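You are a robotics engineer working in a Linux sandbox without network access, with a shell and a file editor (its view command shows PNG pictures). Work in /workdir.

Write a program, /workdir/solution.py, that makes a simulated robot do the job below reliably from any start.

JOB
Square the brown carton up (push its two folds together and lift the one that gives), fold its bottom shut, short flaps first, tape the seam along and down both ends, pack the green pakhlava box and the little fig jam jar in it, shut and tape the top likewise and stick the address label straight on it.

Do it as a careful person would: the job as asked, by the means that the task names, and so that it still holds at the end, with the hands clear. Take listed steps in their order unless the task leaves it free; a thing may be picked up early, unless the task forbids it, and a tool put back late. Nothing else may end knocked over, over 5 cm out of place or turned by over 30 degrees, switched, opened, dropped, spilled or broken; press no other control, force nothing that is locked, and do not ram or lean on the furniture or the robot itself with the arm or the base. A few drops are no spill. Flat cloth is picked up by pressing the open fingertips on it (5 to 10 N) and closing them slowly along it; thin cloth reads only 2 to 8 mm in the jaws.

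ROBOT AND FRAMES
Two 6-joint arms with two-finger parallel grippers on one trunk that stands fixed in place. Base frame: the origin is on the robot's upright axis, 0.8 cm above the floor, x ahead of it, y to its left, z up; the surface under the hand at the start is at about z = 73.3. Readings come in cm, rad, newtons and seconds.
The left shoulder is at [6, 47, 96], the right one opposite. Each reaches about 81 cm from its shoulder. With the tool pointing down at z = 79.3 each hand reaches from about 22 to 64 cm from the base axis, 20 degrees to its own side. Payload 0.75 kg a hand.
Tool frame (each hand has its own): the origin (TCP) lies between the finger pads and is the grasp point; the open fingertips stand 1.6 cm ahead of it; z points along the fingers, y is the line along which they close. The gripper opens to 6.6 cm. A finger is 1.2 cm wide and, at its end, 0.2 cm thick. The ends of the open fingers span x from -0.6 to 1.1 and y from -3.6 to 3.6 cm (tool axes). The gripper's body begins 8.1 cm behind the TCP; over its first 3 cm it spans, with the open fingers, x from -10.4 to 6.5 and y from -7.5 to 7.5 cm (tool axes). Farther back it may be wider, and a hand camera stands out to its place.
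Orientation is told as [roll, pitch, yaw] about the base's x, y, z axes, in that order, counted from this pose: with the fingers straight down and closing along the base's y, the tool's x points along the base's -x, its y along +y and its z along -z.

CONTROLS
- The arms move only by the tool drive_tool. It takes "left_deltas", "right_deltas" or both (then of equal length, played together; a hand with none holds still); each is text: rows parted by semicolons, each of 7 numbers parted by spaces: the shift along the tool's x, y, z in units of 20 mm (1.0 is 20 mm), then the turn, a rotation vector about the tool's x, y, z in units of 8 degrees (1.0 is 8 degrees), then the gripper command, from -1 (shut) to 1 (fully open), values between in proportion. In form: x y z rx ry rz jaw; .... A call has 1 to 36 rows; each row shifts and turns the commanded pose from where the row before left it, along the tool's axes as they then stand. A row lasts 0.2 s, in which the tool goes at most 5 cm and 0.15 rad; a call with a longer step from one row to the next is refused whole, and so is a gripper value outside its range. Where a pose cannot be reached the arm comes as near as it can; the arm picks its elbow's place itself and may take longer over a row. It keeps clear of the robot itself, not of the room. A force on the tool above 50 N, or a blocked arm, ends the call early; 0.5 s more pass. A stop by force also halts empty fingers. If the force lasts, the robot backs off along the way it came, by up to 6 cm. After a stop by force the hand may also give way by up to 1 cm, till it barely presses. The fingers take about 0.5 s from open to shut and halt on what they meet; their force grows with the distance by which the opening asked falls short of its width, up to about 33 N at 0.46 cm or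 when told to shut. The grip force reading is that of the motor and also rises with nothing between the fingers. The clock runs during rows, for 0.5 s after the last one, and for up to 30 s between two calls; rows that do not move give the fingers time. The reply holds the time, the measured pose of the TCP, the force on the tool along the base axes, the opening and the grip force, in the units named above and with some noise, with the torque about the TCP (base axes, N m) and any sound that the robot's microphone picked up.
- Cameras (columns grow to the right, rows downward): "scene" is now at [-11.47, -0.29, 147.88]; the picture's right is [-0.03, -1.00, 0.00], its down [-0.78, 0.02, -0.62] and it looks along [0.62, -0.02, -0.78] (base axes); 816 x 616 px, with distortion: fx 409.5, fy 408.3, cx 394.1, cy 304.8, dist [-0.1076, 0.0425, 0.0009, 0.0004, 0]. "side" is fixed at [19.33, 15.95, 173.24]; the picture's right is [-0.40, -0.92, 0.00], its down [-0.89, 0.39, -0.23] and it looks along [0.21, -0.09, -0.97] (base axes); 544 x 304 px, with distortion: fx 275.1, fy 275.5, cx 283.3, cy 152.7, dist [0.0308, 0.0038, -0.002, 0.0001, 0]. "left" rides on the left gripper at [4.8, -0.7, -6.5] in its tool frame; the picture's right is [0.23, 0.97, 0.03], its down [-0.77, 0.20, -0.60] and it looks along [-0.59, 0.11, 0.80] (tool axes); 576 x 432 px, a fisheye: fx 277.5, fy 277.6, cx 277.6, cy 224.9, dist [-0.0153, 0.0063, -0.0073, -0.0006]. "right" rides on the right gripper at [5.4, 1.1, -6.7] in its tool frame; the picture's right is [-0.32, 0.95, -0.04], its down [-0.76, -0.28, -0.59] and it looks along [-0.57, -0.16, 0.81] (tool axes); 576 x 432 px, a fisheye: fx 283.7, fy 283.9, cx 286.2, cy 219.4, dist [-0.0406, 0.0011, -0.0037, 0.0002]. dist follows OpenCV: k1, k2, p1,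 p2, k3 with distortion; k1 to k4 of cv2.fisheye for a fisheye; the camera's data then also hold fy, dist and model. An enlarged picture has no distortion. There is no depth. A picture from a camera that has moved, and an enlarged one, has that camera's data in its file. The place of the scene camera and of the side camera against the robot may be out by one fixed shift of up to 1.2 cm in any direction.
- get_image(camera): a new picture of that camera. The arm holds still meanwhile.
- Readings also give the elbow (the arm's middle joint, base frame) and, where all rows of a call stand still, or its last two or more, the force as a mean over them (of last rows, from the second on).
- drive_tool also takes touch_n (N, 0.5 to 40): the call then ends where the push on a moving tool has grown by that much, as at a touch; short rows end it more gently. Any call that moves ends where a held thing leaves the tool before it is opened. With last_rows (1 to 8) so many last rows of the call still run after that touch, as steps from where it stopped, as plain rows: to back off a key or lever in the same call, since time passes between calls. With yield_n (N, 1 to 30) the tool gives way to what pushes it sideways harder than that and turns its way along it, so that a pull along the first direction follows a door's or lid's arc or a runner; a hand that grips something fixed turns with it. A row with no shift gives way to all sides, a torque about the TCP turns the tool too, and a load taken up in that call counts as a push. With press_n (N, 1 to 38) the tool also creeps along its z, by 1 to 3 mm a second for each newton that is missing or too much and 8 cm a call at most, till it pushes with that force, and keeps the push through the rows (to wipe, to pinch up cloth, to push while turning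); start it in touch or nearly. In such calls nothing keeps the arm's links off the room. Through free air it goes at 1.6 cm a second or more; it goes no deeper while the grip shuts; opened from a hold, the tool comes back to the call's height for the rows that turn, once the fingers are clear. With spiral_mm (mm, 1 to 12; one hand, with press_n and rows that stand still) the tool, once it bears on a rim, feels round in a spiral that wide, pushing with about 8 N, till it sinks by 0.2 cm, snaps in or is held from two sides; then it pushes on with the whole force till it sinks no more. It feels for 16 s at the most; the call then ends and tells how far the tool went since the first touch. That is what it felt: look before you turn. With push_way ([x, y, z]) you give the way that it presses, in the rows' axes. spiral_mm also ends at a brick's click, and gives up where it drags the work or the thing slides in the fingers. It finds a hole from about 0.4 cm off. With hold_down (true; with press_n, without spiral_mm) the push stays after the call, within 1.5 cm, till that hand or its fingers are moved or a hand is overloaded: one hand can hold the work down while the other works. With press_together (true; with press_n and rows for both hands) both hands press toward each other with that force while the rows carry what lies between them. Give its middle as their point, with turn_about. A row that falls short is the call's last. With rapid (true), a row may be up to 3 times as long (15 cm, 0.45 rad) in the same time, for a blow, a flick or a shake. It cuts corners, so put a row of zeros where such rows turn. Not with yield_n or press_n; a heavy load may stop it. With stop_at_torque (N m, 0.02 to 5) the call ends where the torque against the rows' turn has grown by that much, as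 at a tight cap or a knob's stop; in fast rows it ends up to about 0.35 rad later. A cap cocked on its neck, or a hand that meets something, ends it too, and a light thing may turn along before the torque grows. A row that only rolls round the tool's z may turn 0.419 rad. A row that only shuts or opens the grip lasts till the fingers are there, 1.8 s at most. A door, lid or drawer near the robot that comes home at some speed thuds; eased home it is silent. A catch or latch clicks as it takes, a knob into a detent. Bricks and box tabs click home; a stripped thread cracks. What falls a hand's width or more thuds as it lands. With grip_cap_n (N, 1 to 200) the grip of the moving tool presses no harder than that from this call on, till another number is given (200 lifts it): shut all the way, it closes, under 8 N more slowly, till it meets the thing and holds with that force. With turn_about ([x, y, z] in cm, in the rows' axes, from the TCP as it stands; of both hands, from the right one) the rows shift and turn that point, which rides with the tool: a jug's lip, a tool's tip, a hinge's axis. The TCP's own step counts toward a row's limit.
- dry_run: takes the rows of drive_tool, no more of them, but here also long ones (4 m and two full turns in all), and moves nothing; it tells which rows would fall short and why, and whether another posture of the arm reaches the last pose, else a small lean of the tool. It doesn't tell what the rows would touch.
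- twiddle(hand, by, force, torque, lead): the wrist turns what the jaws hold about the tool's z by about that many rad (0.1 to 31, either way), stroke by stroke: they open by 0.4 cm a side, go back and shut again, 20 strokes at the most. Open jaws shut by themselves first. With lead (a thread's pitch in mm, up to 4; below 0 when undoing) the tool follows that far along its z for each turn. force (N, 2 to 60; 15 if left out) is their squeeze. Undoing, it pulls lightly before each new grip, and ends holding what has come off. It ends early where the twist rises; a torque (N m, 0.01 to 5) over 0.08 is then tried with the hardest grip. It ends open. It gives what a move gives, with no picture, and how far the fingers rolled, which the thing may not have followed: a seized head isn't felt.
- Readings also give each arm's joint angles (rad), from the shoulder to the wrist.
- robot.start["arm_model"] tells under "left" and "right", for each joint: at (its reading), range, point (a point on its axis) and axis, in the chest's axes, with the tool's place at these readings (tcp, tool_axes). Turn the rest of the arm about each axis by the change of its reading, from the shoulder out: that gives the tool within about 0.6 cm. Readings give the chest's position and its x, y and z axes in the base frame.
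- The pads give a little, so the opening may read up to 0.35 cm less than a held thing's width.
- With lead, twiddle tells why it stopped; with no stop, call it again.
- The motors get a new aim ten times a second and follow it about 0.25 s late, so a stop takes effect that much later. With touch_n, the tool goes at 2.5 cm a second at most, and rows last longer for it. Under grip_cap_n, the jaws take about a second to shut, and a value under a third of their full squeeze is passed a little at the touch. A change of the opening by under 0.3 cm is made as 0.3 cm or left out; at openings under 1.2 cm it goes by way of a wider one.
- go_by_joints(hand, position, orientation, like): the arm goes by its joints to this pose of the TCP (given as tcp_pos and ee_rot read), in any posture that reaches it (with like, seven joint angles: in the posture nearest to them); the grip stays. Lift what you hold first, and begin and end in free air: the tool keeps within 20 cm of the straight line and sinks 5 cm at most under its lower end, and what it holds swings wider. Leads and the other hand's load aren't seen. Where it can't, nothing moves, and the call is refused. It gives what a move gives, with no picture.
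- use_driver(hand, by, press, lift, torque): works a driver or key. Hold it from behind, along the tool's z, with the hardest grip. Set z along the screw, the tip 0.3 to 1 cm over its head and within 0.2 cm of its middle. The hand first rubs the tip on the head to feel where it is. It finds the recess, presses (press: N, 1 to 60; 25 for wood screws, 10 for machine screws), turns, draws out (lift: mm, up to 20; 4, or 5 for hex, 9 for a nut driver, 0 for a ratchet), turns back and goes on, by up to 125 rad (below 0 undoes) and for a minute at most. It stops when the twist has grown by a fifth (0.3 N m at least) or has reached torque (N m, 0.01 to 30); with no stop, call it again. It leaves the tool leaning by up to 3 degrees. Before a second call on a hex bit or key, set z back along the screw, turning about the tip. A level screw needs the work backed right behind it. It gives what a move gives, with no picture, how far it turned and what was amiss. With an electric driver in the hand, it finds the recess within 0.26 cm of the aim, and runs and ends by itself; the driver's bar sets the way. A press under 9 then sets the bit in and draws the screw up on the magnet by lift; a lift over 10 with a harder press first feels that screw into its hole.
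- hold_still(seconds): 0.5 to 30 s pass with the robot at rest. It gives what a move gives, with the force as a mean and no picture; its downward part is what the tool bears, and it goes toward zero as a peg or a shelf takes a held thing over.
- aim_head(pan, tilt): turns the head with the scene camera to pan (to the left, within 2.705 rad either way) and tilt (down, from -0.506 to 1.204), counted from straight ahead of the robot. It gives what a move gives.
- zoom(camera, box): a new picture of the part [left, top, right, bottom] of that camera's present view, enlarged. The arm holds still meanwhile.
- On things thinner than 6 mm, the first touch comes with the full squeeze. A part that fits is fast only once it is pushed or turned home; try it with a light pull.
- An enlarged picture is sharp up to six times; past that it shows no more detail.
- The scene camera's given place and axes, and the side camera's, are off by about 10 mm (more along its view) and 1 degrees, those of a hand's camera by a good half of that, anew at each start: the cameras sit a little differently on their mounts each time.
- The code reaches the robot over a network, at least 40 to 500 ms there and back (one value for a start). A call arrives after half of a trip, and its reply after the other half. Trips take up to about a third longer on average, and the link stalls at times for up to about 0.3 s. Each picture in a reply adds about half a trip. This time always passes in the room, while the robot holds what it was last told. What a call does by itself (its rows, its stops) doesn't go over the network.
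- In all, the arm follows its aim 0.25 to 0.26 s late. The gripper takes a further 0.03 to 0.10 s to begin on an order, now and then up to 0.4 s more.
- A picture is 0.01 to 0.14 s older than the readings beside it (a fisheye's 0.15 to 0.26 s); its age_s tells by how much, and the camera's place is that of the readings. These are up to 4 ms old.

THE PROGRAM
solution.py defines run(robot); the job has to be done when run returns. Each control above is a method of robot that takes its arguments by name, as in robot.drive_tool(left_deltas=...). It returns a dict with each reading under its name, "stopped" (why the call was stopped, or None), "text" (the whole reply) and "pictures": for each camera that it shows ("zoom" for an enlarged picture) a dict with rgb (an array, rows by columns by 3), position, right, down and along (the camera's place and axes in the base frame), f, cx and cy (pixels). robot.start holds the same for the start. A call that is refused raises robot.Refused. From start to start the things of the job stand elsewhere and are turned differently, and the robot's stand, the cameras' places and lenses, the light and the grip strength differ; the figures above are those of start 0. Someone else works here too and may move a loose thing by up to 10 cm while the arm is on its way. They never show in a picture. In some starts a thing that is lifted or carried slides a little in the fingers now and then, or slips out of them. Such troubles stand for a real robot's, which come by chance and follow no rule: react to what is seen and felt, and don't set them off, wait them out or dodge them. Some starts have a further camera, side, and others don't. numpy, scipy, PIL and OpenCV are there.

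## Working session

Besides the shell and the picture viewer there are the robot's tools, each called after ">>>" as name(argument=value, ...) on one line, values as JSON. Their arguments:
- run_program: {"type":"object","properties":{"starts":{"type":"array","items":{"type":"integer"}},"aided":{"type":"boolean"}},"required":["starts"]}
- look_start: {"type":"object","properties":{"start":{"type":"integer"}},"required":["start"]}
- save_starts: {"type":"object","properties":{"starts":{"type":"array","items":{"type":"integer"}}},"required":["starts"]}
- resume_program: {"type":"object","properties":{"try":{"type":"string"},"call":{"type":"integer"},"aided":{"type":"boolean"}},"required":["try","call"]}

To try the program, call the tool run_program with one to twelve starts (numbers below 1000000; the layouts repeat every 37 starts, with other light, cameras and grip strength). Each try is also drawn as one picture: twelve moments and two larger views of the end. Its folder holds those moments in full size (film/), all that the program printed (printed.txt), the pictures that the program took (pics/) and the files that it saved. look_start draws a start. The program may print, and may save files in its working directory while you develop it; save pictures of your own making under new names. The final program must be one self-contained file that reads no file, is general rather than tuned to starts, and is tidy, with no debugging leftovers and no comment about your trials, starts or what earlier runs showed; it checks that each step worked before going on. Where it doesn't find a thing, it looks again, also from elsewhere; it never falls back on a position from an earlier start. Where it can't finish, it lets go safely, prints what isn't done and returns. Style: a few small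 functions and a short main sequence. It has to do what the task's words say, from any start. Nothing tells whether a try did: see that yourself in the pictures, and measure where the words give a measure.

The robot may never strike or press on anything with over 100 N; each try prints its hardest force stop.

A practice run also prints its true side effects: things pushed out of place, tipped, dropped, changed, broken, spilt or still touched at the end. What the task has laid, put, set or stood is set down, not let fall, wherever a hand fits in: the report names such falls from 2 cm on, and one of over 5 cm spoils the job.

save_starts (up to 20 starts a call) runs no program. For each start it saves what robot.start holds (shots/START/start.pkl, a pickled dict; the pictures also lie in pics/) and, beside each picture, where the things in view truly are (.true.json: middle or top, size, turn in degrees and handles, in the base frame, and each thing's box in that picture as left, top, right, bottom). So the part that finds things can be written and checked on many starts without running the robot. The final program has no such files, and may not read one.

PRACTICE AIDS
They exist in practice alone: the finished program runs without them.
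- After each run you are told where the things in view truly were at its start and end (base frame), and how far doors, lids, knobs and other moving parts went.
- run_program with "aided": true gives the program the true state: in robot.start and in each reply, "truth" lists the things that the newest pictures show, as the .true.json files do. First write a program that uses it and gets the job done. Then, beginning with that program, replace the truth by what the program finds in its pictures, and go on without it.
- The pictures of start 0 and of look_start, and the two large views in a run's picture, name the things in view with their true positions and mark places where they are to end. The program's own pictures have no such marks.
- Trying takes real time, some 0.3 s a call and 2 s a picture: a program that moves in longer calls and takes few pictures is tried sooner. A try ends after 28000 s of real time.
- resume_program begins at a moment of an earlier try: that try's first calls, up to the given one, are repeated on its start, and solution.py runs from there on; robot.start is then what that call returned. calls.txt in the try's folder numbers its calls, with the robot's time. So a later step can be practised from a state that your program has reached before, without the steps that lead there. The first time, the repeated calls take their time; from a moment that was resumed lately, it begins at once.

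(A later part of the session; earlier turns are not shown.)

```bash
cd /workdir && cat src/c_things.py src/d_vision.py src/z_dev.py build.py dev/x1.py
```

```text
# ------------------------------------------------------------------ the things of the job

BOX, JAR, GUN, LABEL, CARTON = "green pakhlava box", "little fig jam jar", "red tape gun", "address label", "brown carton"
LONG, SHORT, WALL, FLAP, CARD = 22, 15, 10.1, 7.7, 0.4  # the carton's inner sizes
END, SIDE, FOLD = LONG / 2 + CARD, SHORT / 2 + CARD, (LONG + SHORT) / 2
FLAT, BOTTOM_NEAR, BOTTOM_UP, TOP_NEAR, TOP_UP = range(5)  # the carton's stances, a quarter turn apart
MIDDLE_HEIGHT = [CARD, SIDE, WALL / 2 + FLAP + 0.1, SIDE, WALL / 2 + 0.2]
BOTTOM, TOP = range(2)
SHORT_FLAPS, LONG_FLAPS = slice(0, 2), slice(2, 4)  # of an end's left, right, far and near flap
ROLLER = shift(14.15, -5.05, 2.9)  # in the frame of the gun as it lies, x from its handle forward
GUN_PARTS = [Block(shift(-8.9, -1.75), (13, 2.4, 4.7)), Block(shift(4.3, 0.75), (11, 7.5, 5.8)),
             Block(shift(4.3, 0.75), (7.5, 11, 5.8)), Block(shift(12, -3.5), (7, 6, 5.8))]
GUN_BALLS = np.array([(-13.5, -1.75, 2.9, 2.2), (-9.5, -1.75, 2.9, 2.2), (13.5, -4.3, 2.9, 2.9)]
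                     + [(4.3 + 3 * cos(angle), 0.75 + 3 * sin(angle), 2.9, 2.9) for angle in range(0, 360, 60)])
FEEDER = Block(shift(0, 2.6, -7.5), (12, 11.8, 7.5))  # in the frame of the label


def carton_parts(stance, flaps):
    """The corners of the carton's body and flaps, from the table under its middle."""
    if stance == FLAT:
        return [corners((2 * FOLD + CARD, WALL + 2 * FLAP, 1))]
    parts = [corners((2 * END, 2 * SIDE, WALL)) - (0, 0, WALL / 2)]
    for end, angles in zip((-1, 1), flaps):
        for bearing, angle in zip((180, 0, 90 * end, -90 * end), angles):
            width, reach, hinge = (LONG, SIDE, WALL / 2) if bearing % 180 else (SHORT - 0.7, END, WALL / 2 - CARD)
            frame = spin(Z, bearing) @ shift(reach - CARD, 0, hinge) @ spin(Y, -angle) @ shift(CARD / 2)
            parts.append(carried(frame, corners((CARD, width, FLAP))) * (1, 1, end))
    return carried(shift(z=MIDDLE_HEIGHT[stance]) @ spin(X, -90 * stance), parts)


def corners(size):
    return np.column_stack(grid((-0.5, 0.5), (-0.5, 0.5), (0, 1))) * size


class Job:
    """The robot and all that is known of the work."""

    def __init__(self, robot):
        self.robot, self.arms = robot, Arms(robot)
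        self.table = 74  # to within a cm or two, until it is measured
        self.things, self.limits = {}, []
        self.carton, self.stance, self.flaps = None, FLAT, np.zeros((2, 4))
        self.work_spot = self.pack_spot = self.gun_home = None

    @property
    def rim(self):
        """The carton's frame at the upper edge of its walls."""
        return self.carton @ shift(z=MIDDLE_HEIGHT[self.stance] + WALL / 2)

    @property
    def upper_flaps(self):
        return self.flaps[TOP if self.stance == TOP_UP else BOTTOM]

    def blocks(self, *names):
        found = []
        for name in names:
            if name == CARTON and self.carton is not None:
                extent = abs(np.vstack(carton_parts(self.stance, self.flaps))).max(0)
                found.append(Block(self.carton, extent * (2, 2, 1)))
            elif name in self.things:
                thing = self.things[name]
                parts = {GUN: GUN_PARTS, LABEL: [FEEDER, Block(shift(), thing.size)]}.get(name, [Block(shift(), thing.size)])
                found += [Block(thing.frame @ part.frame, part.size) for part in parts]
        return found

    def travel(self, ways):
        room = [Block(shift(), (300, 300, self.table)), PLATFORM, *BODY, *self.limits]
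        self.arms.travel(ways, room + self.blocks(CARTON, *self.things))


# ------------------------------------------------------------------ seeing


def project(picture, points):
    view = (np.asarray(points, float) - picture["position"]) @ np.transpose([picture[axis] for axis in ("right", "down", "along")])
    flat = view[..., :2] / view[..., 2:]
    k1, k2 = picture.get("dist", (0, 0))[:2]
    square = (flat ** 2).sum(-1, keepdims=True)
    return flat * (1 + k1 * square + k2 * square ** 2) * (picture["f"], picture.get("fy", picture["f"])) + (picture["cx"], picture["cy"])


def zoom(job, point, half):
    wide = job.wide
    reach = half * wide["f"] / np.dot(np.subtract(point, wide["position"]), wide["along"]) * np.array([1, 0.75])
    middle = np.clip(project(wide, point), reach, wide["rgb"].shape[1::-1] - reach - 1)
    return job.robot.zoom(camera="scene", box=[int(v) for v in (*middle - reach, *middle + reach)])




# ======================= DEV HOOK =======================
import pickle, traceback, time
np.set_printoptions(precision=1, suppress=True, linewidth=200)
_LOG = open('log.txt', 'w'); _REC = open('rec.pkl', 'wb'); _N = [CALL0, 0.0, '']
def log(*a): print(*a, file=_LOG, flush=True)
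def F(v, n=1): return ','.join('%.*f' % (n, x) for x in v)
def FF(T): return F(place(T)) + '/%.0f' % yaw_of(T)
class Spy:
    def __init__(s, r): s.r = r; s.start = r.start; s.Refused = r.Refused; s.truth = {}
    def __getattr__(s, name):
        def f(**k):
            r = getattr(s.r, name)(**k); _N[0] += 1; _N[1] = r.get('clock', _N[1]); s.last = r
            if r.get('pictures') and name in ('zoom', 'get_image'): s.truth = {t['name']: t for t in r.get('truth', [])}; s.pic = r['pictures'].get('zoom' if name == 'zoom' else k['camera'])
            return r
        return f
_call = Arms.call
def call(self, control, **k):
    try: _call(self, control, **k)
    finally:
        r = self.robot.last
        who = [f for f in traceback.extract_stack() if f.name not in ('call', 'spy', 'play', 'glide', 'move', 'run', '<lambda>', 'wait', 'attempt')][-1]
        hs = [h for h in HANDS if h + '_deltas' in k or k.get('hand') == h]
        extra = [l for l in r['text'].split('\n') if not l.startswith(('clock', 'left_', 'right_', 'left joints', 'right joints', 'chest', 'head', 'stops so'))]
        log('  .', _N[0], '%s:%d' % (who.name, who.lineno), *['%s e=%s r%.0f F=%s w%.1f' % (h[0], F(place(self[h].at - self[h].pose)), norm(difference(self[h].at, self[h].pose)[3:]), F(r[h + '_ft_force'], 0), self[h].opening) for h in hs], *([] if FAKE else extra))
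Arms.call = call
def true_carton(job):
    T = job.robot.truth; c = T.get(CARTON)
    if not c: return None
    st = job.stance; yaw = wrap(c['yaw'] + 70, 180) - 70
    th = [t['now'] for n, t in T.items() if n.endswith(('left wall', 'right wall'))] + [180 - t['now'] for n, t in T.items() if n.endswith('back wall')] + [88]
    return spot(*c['centre'][:2], job.table, yaw) @ shift(7.5 * cos(th[0]), {2: 7.7, 4: -7.7}.get(st, 0))
def true_text(job):
    T = job.robot.truth; c = T.get(CARTON, {})
    return 'z%.1f tilt %s ' % (c.get('centre', [0, 0, 0])[2] - job.table, c.get('tilt')) + ' '.join(sorted(''.join(w[0] for w in n.split()[2:4])[::-1] + '=%d' % t['now'] for n, t in T.items() if t.get('now') and 'back wall' not in n))
def record(job, kind, **extra):
    if FAKE: return
    cv2.imwrite('v%03d.jpg' % _N[0], np.ascontiguousarray(job.robot.pic['rgb'][..., ::-1]), [cv2.IMWRITE_JPEG_QUALITY, 98, cv2.IMWRITE_JPEG_SAMPLING_FACTOR, cv2.IMWRITE_JPEG_SAMPLING_FACTOR_444])
    pickle.dump(dict(n=_N[0], kind=kind, step=_N[2], pic={k: v for k, v in job.robot.pic.items() if k != 'rgb'}, truth=job.robot.truth, state=snapshot(job), **extra), _REC); _REC.flush()
def plain(v):
    if isinstance(v, Block): return ('B', v.frame, v.size)
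    if isinstance(v, dict): return {k: plain(x) for k, x in v.items() if k != 'rgb'}
    if isinstance(v, list): return [plain(x) for x in v]
    return v
def rich(v):
    if isinstance(v, tuple) and len(v) == 3 and isinstance(v[0], str): return Block(*v[1:])
    if isinstance(v, dict): return {k: rich(x) for k, x in v.items()}
    if isinstance(v, list): return [rich(x) for x in v]
    return v
def snapshot(job): return plain(dict(job={k: v for k, v in vars(job).items() if k not in ('robot', 'arms')}, arms={h: vars(a) for h, a in job.arms.items()}))
def find(job, name):
    if name == CARTON:
        zoom(job, place(job.carton) + (0, 0, MIDDLE_HEIGHT[job.stance]), 30); record(job, name)
        if FAKE and job.stance: return job.carton
        before, job.carton = job.carton, true_carton(job)
        log(' ', _N[0], 'CARTON', FF(job.carton), 'd', FF(inv(before) @ job.carton), true_text(job))
        return job.carton
    zoom(job, place(job.things[name].frame), 26 if name == GUN else 19); record(job, name)
    if not (FAKE and job.stance):
        t = job.robot.truth[name]
        job.things[name] = Block(spot(*t['centre'][:2], t['centre'][2] if name == LABEL else job.table, t['yaw']), np.array(t['size']))
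        log(' ', _N[0], name, FF(job.things[name].frame), t['tilt'])
    return job.things[name].frame
def grip_on(job, name, grip):
    arm = job.arms[RIGHT if name == GUN else LEFT]; G0 = arm.at @ inv(grip)
    zoom(job, place(G0), 22 if name == GUN else 14); record(job, 'held ' + name, grip=grip)
    t = job.robot.truth.get(name)
    if FAKE or not t: return grip
    if name == LABEL:
        log('  label in hand', FF(G0), t['centre'], t['yaw'], t['tilt']); return grip
    def G(r): T = moved(G0, np.r_[0, 0, 0, r]); T[:3, 3] = t['centre']; return T @ shift(z=-2.9)
    T = G(least_squares(lambda r: np.r_[(carried(G(r), [(-9.35, -1.78, 2.9)])[0] - t['handles'][0]) / .05, (np.degrees(np.arccos(G(r)[2, 2])) - t['tilt']) / .3, r * .002], np.zeros(3)).x)
    log('  gun: roller off', F(place(inv(job.rim) @ T @ ROLLER) - place(inv(job.rim) @ G0 @ ROLLER)), 'grip', F(place(inv(T) @ arm.at)))
    return inv(T) @ arm.at
def survey(job):
    job.arms.call('aim_head', pan=-0.1, tilt=0.9); park(job)
    job.wide = job.robot.get_image(camera='scene')['pictures']['scene']; record(job, 'wide'); T = job.robot.truth
    job.table = T[CARTON]['foot_top_z'][0]; job.carton = flat = true_carton(job)
    job.limits = [Block(shift(*place(flat)) @ shift(23, 12) @ spin(Y, 35) @ shift(15), (30, 56, 34))]
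    for name in (BOX, JAR, LABEL, GUN):
        job.things[name] = Block(shift(*T[name]['centre']) if name in T else shift(6, -40) @ flat, None); find(job, name)
    eye = np.array(job.wide['position'])
    def show(k, p, h, dip): return aim(*p + (eye - p) * h / (eye - p)[2], -65 * k, dip)
    for x, y, h, dip in ((-10, 6, 24, 45), (-13, -7, 12, 55), (-9, 6, 4, 50), (0, 0, 9, 60)):
        P = {hand: show(k, place(flat @ shift(k * x, y)) if x else place(job.things[LABEL].frame if k > 0 else job.things[GUN].frame @ shift(4.3, .75, 5.8)), h, dip) for hand, k in SIDES.items()}
        job.travel({hand: Way(P[hand], 0) for hand in HANDS})
        for hand in HANDS: zoom(job, place(job.arms[hand].at), 12); record(job, 'tip', hand=hand)
def run(robot):
    job = Job(Spy(robot)); names = [n for n, _ in STEPS]; first = 0
    if RESUME:
        s = rich(pickle.loads(RESUME)); vars(job).update(s['job']); first = names.index(FROM)
        job.wide['rgb'] = np.zeros((616, 816, 3), np.uint8)
        for h in HANDS: vars(job.arms[h]).update(s['arms'][h]); job.arms[h].read(robot.start)
    try:
        for name, step in STEPS[first:]:
            _N[2] = name; log('STEP', name, _N[0], 't=%.0f' % _N[1]); pickle.dump((_N[0], snapshot(job)), open('at_%s.pkl' % name, 'wb'))
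            if name == UNTIL: break
            step(job)
            if name == 'spots': log('  work', FF(job.work_spot), 'pack', FF(job.pack_spot))
        log('DONE', _N[0], 't=%.0f' % _N[1])
    except Exception as e:
        log('FAILED', _N[2], repr(e), [(f.name, f.lineno) for f in traceback.extract_tb(e.__traceback__)[1:]])
    if not FAKE:
        zoom(job, place(job.carton) + (0, 0, 8), 30); record(job, 'end'); log('  END', true_text(job), [(n[:12], t['centre'], t['yaw'], t['tilt']) for n, t in job.robot.truth.items() if n in (BOX, JAR, LABEL)])
_roomiest = roomiest
def roomiest(*rooms):
    i = _roomiest(*rooms); log('  rooms', traceback.extract_stack()[-2].name, i, F(np.array(rooms)[:, i])); return i
"""build.py [final] | [fake] [until=STEP] [from=RUN:STEP]"""
import sys,glob,pickle
a=dict((x.split('=')+[''])[:2] for x in sys.argv[1:])
src=''.join(open(f).read() for f in sorted(glob.glob('/workdir/src/[a-y]_*.py')))
if 'final' not in a:
    res,frm,n=None,None,0
    if 'from' in a:
        run,frm=a['from'].split(':'); d=glob.glob(f'/workdir/runs/{run}*')[0]; n,s=pickle.load(open(f'{d}/at_{frm}.pkl','rb')); res=pickle.dumps(s); print('resume',d.split('/')[-1],'call',n)
    src+=f"\nFAKE={'fake' in a}; UNTIL={a.get('until')!r}; FROM={frm!r}; CALL0={n}; OPT={a!r}\nRESUME={res!r}\n"+open('/workdir/src/z_dev.py').read()+(open('/workdir/'+a['x']).read() if 'x' in a else '')
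open('/tmp/fake_solution.py' if 'fake' in a else '/workdir/solution.py','w').write(src)
def sweep(job):
    A=job.arms
    for dl,dr,dz,jaw,N in [(62,62,.1,3,18),(62,62,.1,0,18),(62,62,.4,0,18),(62,50,.1,0,18),(62,50,.35,0,18),(68,50,.1,0,18),(56,50,.1,0,18),(80,50,.1,0,18),(68,62,.4,0,18),(56,62,.4,0,18),(62,56,.25,3,18),(62,56,.25,0,12),(62,56,.25,0,22),(62,42,.05,0,18),(66,56,.25,1.2,18)]:
        flat=find(job,CARTON); D={LEFT:dl,RIGHT:dr}
        P=lambda h,gap,z:flat@at_fold(SIDES[h],-SIDES[h]*(FOLD+gap),z,D[h])
        job.travel({h:Way(P(h,1.5,3),jaw) for h in HANDS})
        A.glide({h:Way(P(h,1.5,-.4)) for h in HANDS},5)
        z={h:place(inv(flat)@A[h].at@shift(-.5))[Z] for h in HANDS}
        A.glide({LEFT:Way(P(LEFT,np.array([1.5,0,0]),z[LEFT]+np.array([.15,.15,-.2]))),RIGHT:Way(P(RIGHT,np.array([1.5,.8,.8]),z[RIGHT]+dz))},4)
        A.move(RIGHT,P(RIGHT,-.5,z[RIGHT]+dz),speed=4)
        got=[place(inv(flat)@A[h].at@shift(-.5))[Z]-z[h] for h in HANDS]
        u=flat[:3,X]
        def sq(up,n): A.glide({LEFT:Way(P(LEFT,np.zeros(3),z[LEFT]-.2),None,n*u*.8),RIGHT:Way(P(RIGHT,0,z[RIGHT]+dz+np.array(up)),None,-n*u)},4)
        sq([0,0,1.5],N); th=[]
        for i in range(2):
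            A.wait(1); zoom(job,place(flat),24); th.append([t['now'] for n,t in job.robot.truth.items() if n.endswith(('left wall','right wall'))][0])
        p=[place(inv(flat)@A[h].at@shift(-.5)) for h in HANDS]
        log('X',dl,dr,dz,jaw,N,'touch',F(z.values(),2),'got',F(got,2),'th',th,'tilt',job.robot.truth[CARTON]['tilt'],'L',F(p[0]),'R',F(p[1]))
        sq([.2,.2,.2],3); A.glide({h:Way(P(h,np.array([2,2]),z[h]+np.array([.4,3]))) for h in HANDS})
STEPS=STEPS[:1]+[('sweep',sweep)]
```

```bash
cd /workdir && cat src/e_steps.py
```

```text
# ------------------------------------------------------------------ where the hands go, in the things' own frames
# k is 1 for the left hand or the far side and -1 for the right hand or the near side.

SIDES = {LEFT: 1, RIGHT: -1}
DOWN = np.array([0, 0, -1])
GUN_GRIP = aim(-3.5, -1.75, 0.85, 0, 69, 180)
LABEL_SEAT = spot(0, 3.3, CARD, -90)


def inward(k, x, y, z, dip):
    return aim(x, y, z, 90 - 90 * k, dip)


def above(poses, height):
    """The poses, led by one that much over the first."""
    poses = np.reshape(poses, (-1, 4, 4))
    return np.concatenate([shift(z=height) @ poses[:1], poses])


def pair(frame, poses_of, jaw=None):
    return {hand: Way(frame @ poses_of(k), jaw) for hand, k in SIDES.items()}


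def at_fold(k, x, z, dip):
    return inward(k, x, 0, z, dip) @ shift(0.5)


def at_lying_flap(angle):
    bearing = np.interp(angle, [0, 90, 130], [170, 135, 112])
    return aim(END - 0.2 - 5 * sin(angle), CARD - WALL / 2 - 5 * cos(angle), 9, bearing, 30)


def at_end_wall(k, yaw, turned, gap=0):
    """Shut fingertips on an end wall; only a nearly level hand touches it with its pads."""
    return aim(-k * (END + gap), 0, 0, 90 - 90 * k - np.clip(yaw + 77, -17, 17), 11, k * (45 - turned))


def at_short_flap(k, angle):
    return inward(k, k * (6 * sin(angle) - END), 0, 6 * cos(angle) - 0.2, 52)


def at_long_flap(k, angle):
    return inward(k, -5.5 - k / 2, k * (SIDE + 0.2 - 5.8 * sin(angle)), 0.6 + 5.8 * cos(angle), 50)


def inside_long_flap(k, angle):
    return inward(k, -4.5, k * (SHORT / 2 - 0.2 - 5.8 * sin(angle)), 5.8 * cos(angle), 54)


def pinching_long_flap(k, angle, back=0):
    return shift(0, k * SHORT / 2) @ spin(X, k * np.asarray(angle)) @ aim(-7.8, k * CARD / 2, 4.8, 0, 22) @ shift(z=-np.asarray(back))


def on_short_flaps(height, y=0):
    """The open right hand with a finger on each short flap."""
    return shift(-5 + 0.8 * np.maximum(0, height - 3.5), y, height - 0.6) @ spin(X, 10) @ aim(0, 0, 0, 180, 67, 90) @ shift(y=-3.6)


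ON_SEAM, BESIDE_SEAM = aim(-8, 0, 0.6, 0, 48), aim(-7, 6.2, 0.7, -50, 40)
# The roller's way: x, z, the gun's forward lean and the downward push.
TAPE_START = [(17, 2, 0, 0), (16, -5, -25, 0), (10.6, -5, -25, 0), (10.6, 0.8, -25, 0), (9, 1, -10, 6), (2.5, 1, 0, 6)]
TAPE_FINISH = [(-10, 1, 5, 6), (-13.5, 1, 18, 2), (-14, -1, 31, 0), (-10.6, -1, 31, 0), (-10.6, -5.3, 31, 0)]
TAPE_TEAR = [(-18, -3, 5, 0), (-22, -2, -10, 0), (-24, -1, -17, 0), (-26, 0, -24, 0), (-28, 1, -30, 0)]


def gun_at(stations):
    x, z, lean = np.transpose(stations)[:3]
    return shift(x, 0, z) @ spin(X, 90) @ spin(Z, lean - 60) @ inv(ROLLER)


def item_grip(name, size):
    return aim(0.3, 0, size[Z] - 1.7, 0, 87) if name == BOX else aim(0.5, 0, size[Z] - 2.1, 0, 63)


def item_seat(name, size):
    return shift((1 if name == JAR else -1) * ((LONG - size[X]) / 2 - 1.2), 0, 2 * CARD)


# ------------------------------------------------------------------ choosing among places


def room(hand, frames, poses, blocks=(), jaw=0):
    """For each frame, the least reach or clearance that the hand has to spare at the poses in it."""
    poses = frames[:, None] @ poses
    reach = postures(hand, poses)[1].max(0)
    return (np.minimum(reach, clearance(balls_at(poses, hand_balls(jaw)), blocks)) if blocks else reach).min(1)


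def roomiest(*rooms):
    return np.exp(-np.array(rooms)).sum(0).argmin()


def tumbling(hand, frames):
    """For each of the carton's frames, the hand's lowest poses in turning it over."""
    return frames[:, None] @ shift(z=SIDE - 0.5) @ at_end_wall(SIDES[hand], yaw_of(frames)[:, None], *grid((0, 90), (0, 2.5)))


def tumbling_room(hand, frames, blocks):
    return room(hand, shift()[None], tumbling(hand, frames), [PLATFORM, *blocks])


def choose_spots(job):
    """Finds where the carton can stand so that both hands manage every step, and where to pack it."""
    x, y, yaw, nearer = grid(np.arange(34, 47, 1.5), np.arange(-24, -3, 2), np.arange(-68, -49, 3), np.arange(0, 15, 2))
    spots, items = spot(x, y, job.table, yaw), job.blocks(BOX, JAR, LABEL)
    packs, rooms = spots @ shift(-nearer), [x - place(job.carton)[X] + 8]
    for stance in (BOTTOM_UP, TOP_UP):
        rims = spots @ shift(z=MIDDLE_HEIGHT[stance] + WALL / 2)
        rooms += [room(LEFT, rims, [BESIDE_SEAM, shift(z=4) @ at_long_flap(1, 10), at_short_flap(1, 110)]),
                  room(RIGHT, rims, gun_at(TAPE_FINISH[2:]) @ GUN_GRIP)]
    outline = np.array([(a * END, b * SIDE, 3, 0) for a, b in zip(*grid((-1, -0.5, 0.5, 1), (-1, -0.5, 0, 0.5, 1)))])
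    rooms += [tumbling_room(LEFT, spots, items), tumbling_room(RIGHT, spots, []),
              tumbling_room(RIGHT, spots, job.blocks(GUN)) + 3, clearance(balls_at(spots, outline), job.blocks(GUN)),
              clearance(balls_at(packs, outline), [PLATFORM, *items]), 7 - nearer / 3,
              room(LEFT, packs, [item_seat(name, job.things[name].size) @ item_grip(name, job.things[name].size) for name in (BOX, JAR)])]
    best = roomiest(*rooms)
    job.work_spot, job.pack_spot = spots[best], packs[best]


# ------------------------------------------------------------------ the steps


def park(job, *hands):
    job.travel({hand: Way(aim(42, 34 * SIDES[hand] - 4, job.table + 32, -20 * SIDES[hand], 45)) for hand in hands or HANDS})


def rise(job, height, *hands, back=0):
    job.arms.glide({hand: Way(shift(z=height) @ job.arms[hand].at @ shift(z=-back)) for hand in hands or HANDS}, speed=10)


def close_in(job, name, ways_for):
    """Takes the hands to the start of their ways at a thing, following it if it has been moved meanwhile."""
    frame = find(job, name)
    for _ in range(4):
        ways = ways_for(frame)
        job.travel(ways)
        before, frame = frame, find(job, name)
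        change = difference(frame, before)
        if norm(change[:3]) < 1.2 and norm(change[3:]) < 6:
            return {hand: way._replace(poses=frame @ inv(before) @ way.poses) for hand, way in ways.items()}
    raise Trouble(f"the {name} does not stay in its place")


def square_up(job):
    """Pushes the flat carton's folds together and lifts the one that gives."""
    def to_folds(flat):
        gaps, dips = np.arange(1.5, 4.1, 0.5), np.arange(67, 92, 4)
        blocks = job.blocks(*job.things)
        gap = gaps[roomiest(room(LEFT, flat @ at_fold(1, -FOLD - gaps, 0.3, 67), shift(), blocks, 3), gaps)]
        dip = dips[roomiest(room(RIGHT, flat @ at_fold(-1, FOLD + 1.5, 0.3, dips), shift(), blocks, 3), (120 - dips) / 12)]
        return pair(flat, lambda k: above(at_fold(1, -FOLD - gap, 0, 67) if k > 0 else at_fold(-1, FOLD + 1.5, 0.3, dip), 9), 3)

    arms = job.arms
    arms.glide(close_in(job, CARTON, to_folds))
    flat = job.carton
    stop = place(inv(flat) @ arms[LEFT].pose @ shift(-0.5))[X]
    arms.move(RIGHT, flat @ at_fold(-1, stop + 2 * FOLD - 0.5, 0.6, 66), speed=4)
    drifts = np.arange(0, 13)
    tubes = flat @ shift(stop + LONG / 2 + drifts)
    drift = drifts[roomiest(*(tumbling_room(hand, tubes, job.blocks(*job.things)) for hand in HANDS),
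                            room(LEFT, tubes, aim(-7, 0, 2 * SIDE + 4, 0, 48)), 7 - drifts / 4)]
    for angles, speed in (([2, 2, 8, 14, 20], 3), ([30, 40, 50, 60, 70, 80, 92], 6)):
        foot = stop + drift * (1 - cos(angles))
        diagonal = np.column_stack([LONG + SHORT * cos(angles), np.zeros(len(angles)), SHORT * sin(angles)])
        push = diagonal @ flat[:3, :3].T * (np.interp(angles, [2, 8, 20, 40], [18, 14, 5, 1]) / norm(diagonal, axis=1))[:, None]
        late = np.interp(angles, [20, 70], [0, 1])
        arms.glide({LEFT: Way(flat @ at_fold(1, foot, 0.1 + 0.7 * late, 67 - 3 * late), None, 0.55 * push),
                    RIGHT: Way(flat @ at_fold(-1, foot + diagonal[:, X], 0.3 + diagonal[:, Z], 66 - 26 * late), None, -push)}, speed)
    job.carton, job.stance = flat @ shift(stop + LONG / 2 + drift + CARD), BOTTOM_NEAR


def lock_square(job):
    """The left hand holds the tube square while the right one folds a short bottom flap in, which keeps it so."""
    arms, top = job.arms, 2 * SIDE
    arms.move(LEFT, job.carton @ aim([-END - 2, -END - 3, -7], 0, [7, top + 3, top + 3], 0, [62, 50, 48]), [3, 6, 6], speed=16)
    arms.move(LEFT, job.carton @ aim(-7, 0, top + 0.3, 0, 48), push=12 * DOWN, speed=6)
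    arms.move(RIGHT, job.carton @ inward(-1, END + 5, 0, top + 1, 40), 0, speed=12)
    arc = find(job, CARTON) @ at_lying_flap(np.array([-35, *range(0, 131, 10)]))
    job.travel({RIGHT: Way(above(arc, 2), 0)})
    arms.move(RIGHT, arc, speed=6)
    arms.wait(4)
    arms.move(RIGHT, arc[-2::-2], speed=10)
    job.flaps[BOTTOM, 1] = 70
    rise(job, 4, LEFT, back=5)
    find(job, CARTON)


def tumble(job):
    """Lifts the carton by its end walls, turns it a quarter over and sets it down on the work spot."""
    def clamp(frames, turned, gap, force):
        return {hand: Way(frames @ at_end_wall(k, yaw_of(frames), turned, gap), 0, k * force * frames[..., :3, X])
                for hand, k in SIDES.items()}

    arms, offset = job.arms, 0 if job.stance == BOTTOM_NEAR else 2.45
    before, after = (place(shift(z=MIDDLE_HEIGHT[stance]) @ spin(X, -90 * stance) @ shift(z=offset))
                     for stance in (job.stance, job.stance + 1))
    close_in(job, CARTON, lambda carton: clamp(carton @ shift(*before) @ shift(z=[5, 5, 5]), np.array([0, 45, 90]), 3, 0))
    start, goal = job.carton @ shift(*before), job.work_spot @ shift(z=after[Z] - 1)
    arms.glide(clamp(start, 0, 2, 0), speed=10)
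    arms.glide(clamp(start @ shift(z=[0, 0]), 0, np.array([0.3, 0]), np.array([[0], [10]])), speed=4)
    turned = np.arange(0, 91, 15)
    swing = np.array([moved(start, part * difference(goal, start)) for part in turned / 90])
    place(swing)[:, Z] = job.table + before[Z] * cos(turned) + after[Z] * sin(turned) + 2
    arms.glide(clamp(swing, turned, 0, 10), speed=5)
    arms.glide(clamp(goal, 90, 0, 10), speed=4)
    arms.glide(clamp(goal @ shift(z=[0.3, 6]), 90, np.array([2, 3]), 0), speed=7)
    job.carton, job.stance = job.work_spot @ shift(0, -after[Y]), job.stance + 1
    find(job, CARTON)


def fold_short_flaps(job):
    """Both hands push at once, so that the carton stays put; a hand whose flap is in already steadies the wall."""
    arms, ahead = job.arms, job.upper_flaps[1] > job.upper_flaps[0] + 30
    close_in(job, CARTON, lambda _: pair(job.rim, lambda k: above(at_short_flap(k, np.array([-25, 50, 110])), 4), 0))
    rim = job.rim
    arms.glide(pair(rim, lambda k: at_short_flap(k, -20)))
    if ahead:
        arms.move(RIGHT, rim @ inward(-1, [END + 2, END + 0.4], 0, -1.5, 52))
        arms.insist({LEFT: Way(rim @ at_short_flap(1, np.array([15, 35, 55, 70])))})
        arms.move(RIGHT, rim @ [inward(-1, END + 1.5, 0, 0, 52), at_short_flap(-1, 0), at_short_flap(-1, 45)], speed=12)
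    arms.insist(pair(rim, lambda k: at_short_flap(k, np.array([15, 35, 55, 75, 95, 112, 112][3 * ahead:]))))
    arms.wait(6)
    arms.glide(pair(rim, lambda k: [at_short_flap(k, 85), at_short_flap(k, 50), shift(-3 * k, 0, 7) @ at_short_flap(k, 45)]))
    job.upper_flaps[SHORT_FLAPS] = 70
    find(job, CARTON)


def crease_long_flap(job, k):
    """The left hand turns a long flap in by its edge; for the first, the right hand holds the short flaps down."""
    arms, index = job.arms, 2 if k > 0 else 3
    rest = job.upper_flaps[index]
    aside = np.interp(rest, [-15, 0], [0, 1.2])

    def to_flap(_):
        ways = {LEFT: Way(job.rim @ pinching_long_flap(k, [rest, rest, 35, 75], [6, 0, 0, 0]), 5)}
        return {RIGHT: Way(job.rim @ on_short_flaps(np.array([12, 3, 0]), aside), WIDE_OPEN), **ways} if k > 0 else ways

    ways, rim = close_in(job, CARTON, to_flap), job.rim
    if k > 0:
        arms.glide({RIGHT: ways[RIGHT]}, speed=7)
    arms.move(LEFT, ways[LEFT].poses[:2])
    arms.grip(LEFT, 0)
    arms.move(LEFT, rim @ pinching_long_flap(k, np.linspace(rest, 35, 6)), speed=4)
    if k > 0:
        arms.move(RIGHT, rim @ on_short_flaps(12, aside))
    arms.move(LEFT, rim @ pinching_long_flap(k, [45, 55, 65, 75]), speed=4)
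    arms.wait(4)
    arms.move(LEFT, rim @ pinching_long_flap(k, [60, 45, 45, 45, 45], [0, 0, 0, 0, 7]), [0, 0, 2, 2, 2])
    job.upper_flaps[index], job.upper_flaps[SHORT_FLAPS] = 40, 88


def shut_long_flaps(job):
    """Presses both long flaps flat and leaves the left hand on the seam."""
    arms = job.arms
    close_in(job, CARTON, lambda _: pair(job.rim, lambda k: above(at_long_flap(k, np.array([15, 90])), 3), 0))
    rim = job.rim
    arms.glide(pair(rim, lambda k: at_long_flap(k, 20)))
    arms.insist(pair(rim, lambda k: at_long_flap(k, np.array([45, 60, 75, 88, 88]))))
    arms.wait(6)
    arms.glide(pair(rim, lambda k: [at_long_flap(k, 55), inward(k, -5.5 - 2.5 * k, 3 * k, 8, 50)]), speed=7)
    job.upper_flaps[LONG_FLAPS] = 52
    arms.move(RIGHT, rim @ inward(-1, END + 3, 0, 12, 50), speed=17)
    find(job, CARTON)
    arms.move(LEFT, job.rim @ shift(z=7) @ ON_SEAM, WIDE_OPEN)
    arms.move(LEFT, job.rim @ ON_SEAM, push=14 * DOWN, speed=6)
    job.upper_flaps[:] = 90


def take_gun(job):
    arms = job.arms
    ways = close_in(job, GUN, lambda gun: {RIGHT: Way(gun @ GUN_GRIP @ shift(z=[-9, 0]), 5.5)})
    job.gun_home = job.gun_home or job.things[GUN]
    arms.glide(ways, speed=7)
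    if not 1.5 < arms.grip(RIGHT, 0) < 3:
        raise Trouble("the fingers missed the tape gun's handle")
    arms[RIGHT].load, arms[RIGHT].cargo = 0.55, balls_at(inv(GUN_GRIP), GUN_BALLS)
    rise(job, 8, RIGHT)
    return job.things.pop(GUN)


def lay_gun_down(job, gun):
    arms, poses = job.arms, above(shift(z=0.2) @ gun.frame @ GUN_GRIP, 8)
    job.travel({RIGHT: Way(poses)})
    arms.move(RIGHT, poses)
    arms[RIGHT].load, arms[RIGHT].cargo = 0, np.empty((0, 4))
    arms.grip(RIGHT, 5)
    job.things[GUN] = gun
    rise(job, 0, RIGHT, back=10)


def make_room(job):
    """Lays the tape gun aside if it is in the right hand's way."""
    def spare(aside):
        blocks = [part._replace(frame=shift(y=-aside) @ part.frame) for part in job.blocks(GUN)]
        return min(room(RIGHT, job.carton[None], at_fold(-1, [FOLD + 1.5, FOLD - 2], 0.3, [90, 66]), blocks, 3) + 1,
                   clearance(balls_at(tumbling(RIGHT, job.work_spot[None])[0], hand_balls(0)), blocks).min())

    if spare(0) < 1.2:
        aside = next((aside for aside in range(2, 9) if spare(aside) > 2), 9)
        gun = take_gun(job)
        lay_gun_down(job, gun._replace(frame=shift(y=-aside) @ gun.frame))


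def tape_seam(job):
    """Up the right end wall, along the seam and down the left end wall, where the tape is torn off."""
    def roll(stations):
        arms.move(RIGHT, rim @ gun_at(stations) @ grip, push=np.array(stations)[:, 3:] * DOWN, speed=4.5)

    arms = job.arms
    gun = take_gun(job)
    find(job, CARTON)
    rim = job.rim
    job.travel({RIGHT: Way(rim @ gun_at(TAPE_START + TAPE_FINISH) @ GUN_GRIP)})
    grip, arms.heard = grip_on(job, GUN, GUN_GRIP), ""
    roll(TAPE_START)
    arms.move(LEFT, rim @ [shift(-3, 0, 5) @ ON_SEAM, shift(z=4) @ BESIDE_SEAM, BESIDE_SEAM], [5, 0, 0], np.outer([0, 0, 9], DOWN))
    roll(TAPE_FINISH)
    for station in TAPE_TEAR:
        if "snap" not in arms.heard:
            roll([station])
    taped = "rip" in arms.heard and "snap" in arms.heard
    arms.move(RIGHT, rim @ gun_at([(-20, 6, -20), (0, 7, -10)]) @ grip, speed=15)
    rise(job, 4, LEFT, back=5)
    lay_gun_down(job, job.gun_home if job.stance == TOP_UP else gun)
    find(job, CARTON)
    if not taped:
        raise Trouble("no tape was heard to run out and tear off")


def shut_and_tape(job):
    fold_short_flaps(job)
    crease_long_flap(job, 1)
    crease_long_flap(job, -1)
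    shut_long_flaps(job)
    tape_seam(job)


def spread_long_flaps(job):
    """Bends the long top flaps outward to make way for the hand."""
    arms = job.arms
    arms.glide(close_in(job, CARTON, lambda _: pair(job.rim, lambda k: above(inside_long_flap(k, 20), 6), 0)))
    arms.insist(pair(job.rim, lambda k: inside_long_flap(k, np.array([-10, -20, -30, -38]))))
    arms.wait(4)
    arms.glide(pair(job.rim, lambda k: above(inside_long_flap(k, 0), 6)[::-1]))
    job.upper_flaps[LONG_FLAPS] = -16


def slide_to(job, goal):
    """Pushes the carton along its length with the open fingers of one hand."""
    distance = place(inv(job.carton) @ goal)[X]
    if abs(distance) > 1.5:
        hand = LEFT if distance > 0 else RIGHT
        k = SIDES[hand]
        wall = -k * (END + 0.4)
        poses = inward(k, [wall - 3 * k, wall - 1.5 * k, wall + distance, wall + distance - 3 * k], 0, [14, 7, 7, 14], 46)
        job.arms.glide(close_in(job, CARTON, lambda carton: {hand: Way(carton @ poses, WIDE_OPEN)}), speed=6)
        job.carton = job.carton @ shift(distance)


def take_item(job, name):
    """One finger goes down beside the thing and feels up to it; then the hand rights itself and the other passes it."""
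    def to_item(frame):
        width, grip = job.things[name].size[Y], item_grip(name, job.things[name].size)
        turn, side = grid((0, 180) if name == BOX else np.arange(0, 360, 15), (-1, 1))
        finger = shift(y=side * WIDE_OPEN / 2)[:, None]
        gaps, tilts = np.array([1.2, 1.2, 0, 0, (WIDE_OPEN - width) / 2]), np.array([22, 22, 22, 0, 0])
        pivots = shift(0, side[:, None] * (width / 2 + gaps), place(grip)[Z] + np.array([7, 0, 0, 0, 0]))
        poses = frame @ spin(Z, turn)[:, None] @ pivots @ spin(X, -side[:, None] * tilts) @ shift(z=-place(grip)[Z]) @ inv(finger) @ grip
        others = [PLATFORM, *BODY, *job.blocks(CARTON, *set(job.things) - {name})]
        twist = abs(postures(LEFT, poses[:, -1])[0][0][:, [3, 5]]).sum(1)
        best = roomiest(*(room(LEFT, poses[:, i], shift(), others, WIDE_OPEN) for i in range(5)), 4 - twist / 40)
        return {LEFT: Way(poses[best], WIDE_OPEN)}

    arms = job.arms
    arms.glide(close_in(job, name, to_item), speed=5)
    size = job.things[name].size
    if abs(arms.grip(LEFT, 0, 8 if name == BOX else 20) - size[Y]) > 0.9:
        raise Trouble(f"the fingers missed the {name}")
    del job.things[name]
    ends = np.array([(x * (size[X] - size[Y]) / 2, 0, size[Z] / 2, 3.3) for x in (-1, 0, 1)])
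    arms[LEFT].load, arms[LEFT].cargo = 0.15, balls_at(inv(item_grip(name, size)), ends)
    rise(job, 9, LEFT)
    return size


def pack(job, name):
    arms = job.arms
    size = take_item(job, name)
    lead = np.array([1, 1, 0.8, 0, 0]) * (2 if name == BOX else -1.5)
    poses = shift(lead, 0, [21, 14, 8, 4.5, 0]) @ item_seat(name, size) @ spin(Y, [-16, -11, -5, 0, 0]) @ item_grip(name, size)
    ways = close_in(job, CARTON, lambda carton: {LEFT: Way(carton @ poses)})
    arms.glide(ways, speed=6)
    arms[LEFT].load, arms[LEFT].cargo = 0, np.empty((0, 4))
    arms.grip(LEFT, WIDE_OPEN)
    arms.move(LEFT, ways[LEFT].poses[::-1])


def stick_label(job):
    """The left hand draws the label off its feeder and lays it on; the right one presses it down and wipes it flat."""
    def to_label(label):
        grips = aim(-2.2, -4.4, 0, np.arange(30, 61, 5), 22, -90)
        best = roomiest(room(LEFT, label @ grips, shift(z=[0, -5]), job.blocks(CARTON), 3),
                        room(LEFT, job.rim @ LABEL_SEAT @ grips, shift()), np.linspace(5, 3, len(grips)))
        back = shift(*-5 * grips[best, :2, Z])
        return {LEFT: Way(label @ above([back, shift()], 5) @ grips[best], 3)}

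    arms = job.arms
    ways = close_in(job, LABEL, to_label)
    label = job.things[LABEL].frame
    grip = inv(label) @ ways[LEFT].poses[-1]
    arms.glide(ways, speed=6)
    arms.grip(LEFT, 0)
    arms.move(LEFT, label @ shift(0, [-3, -10, -10], [0.7, 4, 12]) @ grip, speed=5)
    arms[LEFT].cargo = balls_at(inv(grip), np.array([(0, 0, 0, 4), (0, 3, -1, 4)]))
    presser = aim([2, 2, -5], 3.3, [5, 0.6, 0.6], 130, 65)
    close_in(job, CARTON, lambda _: {LEFT: Way(job.rim @ shift(z=[10, 0]) @ LABEL_SEAT @ grip),
                                     RIGHT: Way(job.rim @ shift(13, 0, 4) @ presser[0], 3)})
    seat = job.rim @ LABEL_SEAT
    arms.move(LEFT, shift(z=3.5) @ seat @ grip)
    grip = grip_on(job, LABEL, grip)
    arms.move(LEFT, shift(z=[3.5, 0.4]) @ seat @ grip, speed=3)
    arms.move(RIGHT, job.rim @ presser[:2], push=np.outer([0, 4], DOWN))
    arms.move(LEFT, shift(z=0.9) @ seat @ grip @ shift(z=[0, 0, 0, 0, -7]), 1.3, speed=3)
    arms[LEFT].cargo = np.empty((0, 4))
    arms.move(RIGHT, job.rim @ presser[2], push=4 * DOWN, speed=5)
    rise(job, 6, back=3)


def run(robot):
    job = Job(robot)
    for name, step in STEPS:
        step(job)


STEPS = [("survey", lambda job: survey(job)), ("spots", choose_spots), ("room", make_room), ("square", square_up), ("lock", lock_square), ("t1", tumble),
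         ("bshort", fold_short_flaps), ("bfar", lambda job: crease_long_flap(job, 1)), ("bnear", lambda job: crease_long_flap(job, -1)),
         ("blong", shut_long_flaps), ("btape", tape_seam), ("t2", tumble), ("t3", tumble), ("slide", lambda job: slide_to(job, job.pack_spot)),
         ("spread", spread_long_flaps), ("park", park), ("box", lambda job: pack(job, BOX)), ("jar", lambda job: pack(job, JAR)),
         ("back", lambda job: slide_to(job, job.work_spot)),
         ("tshort", fold_short_flaps), ("tfar", lambda job: crease_long_flap(job, 1)), ("tnear", lambda job: crease_long_flap(job, -1)),
         ("tlong", shut_long_flaps), ("ttape", tape_seam), ("label", stick_label), ("end", park)]
```

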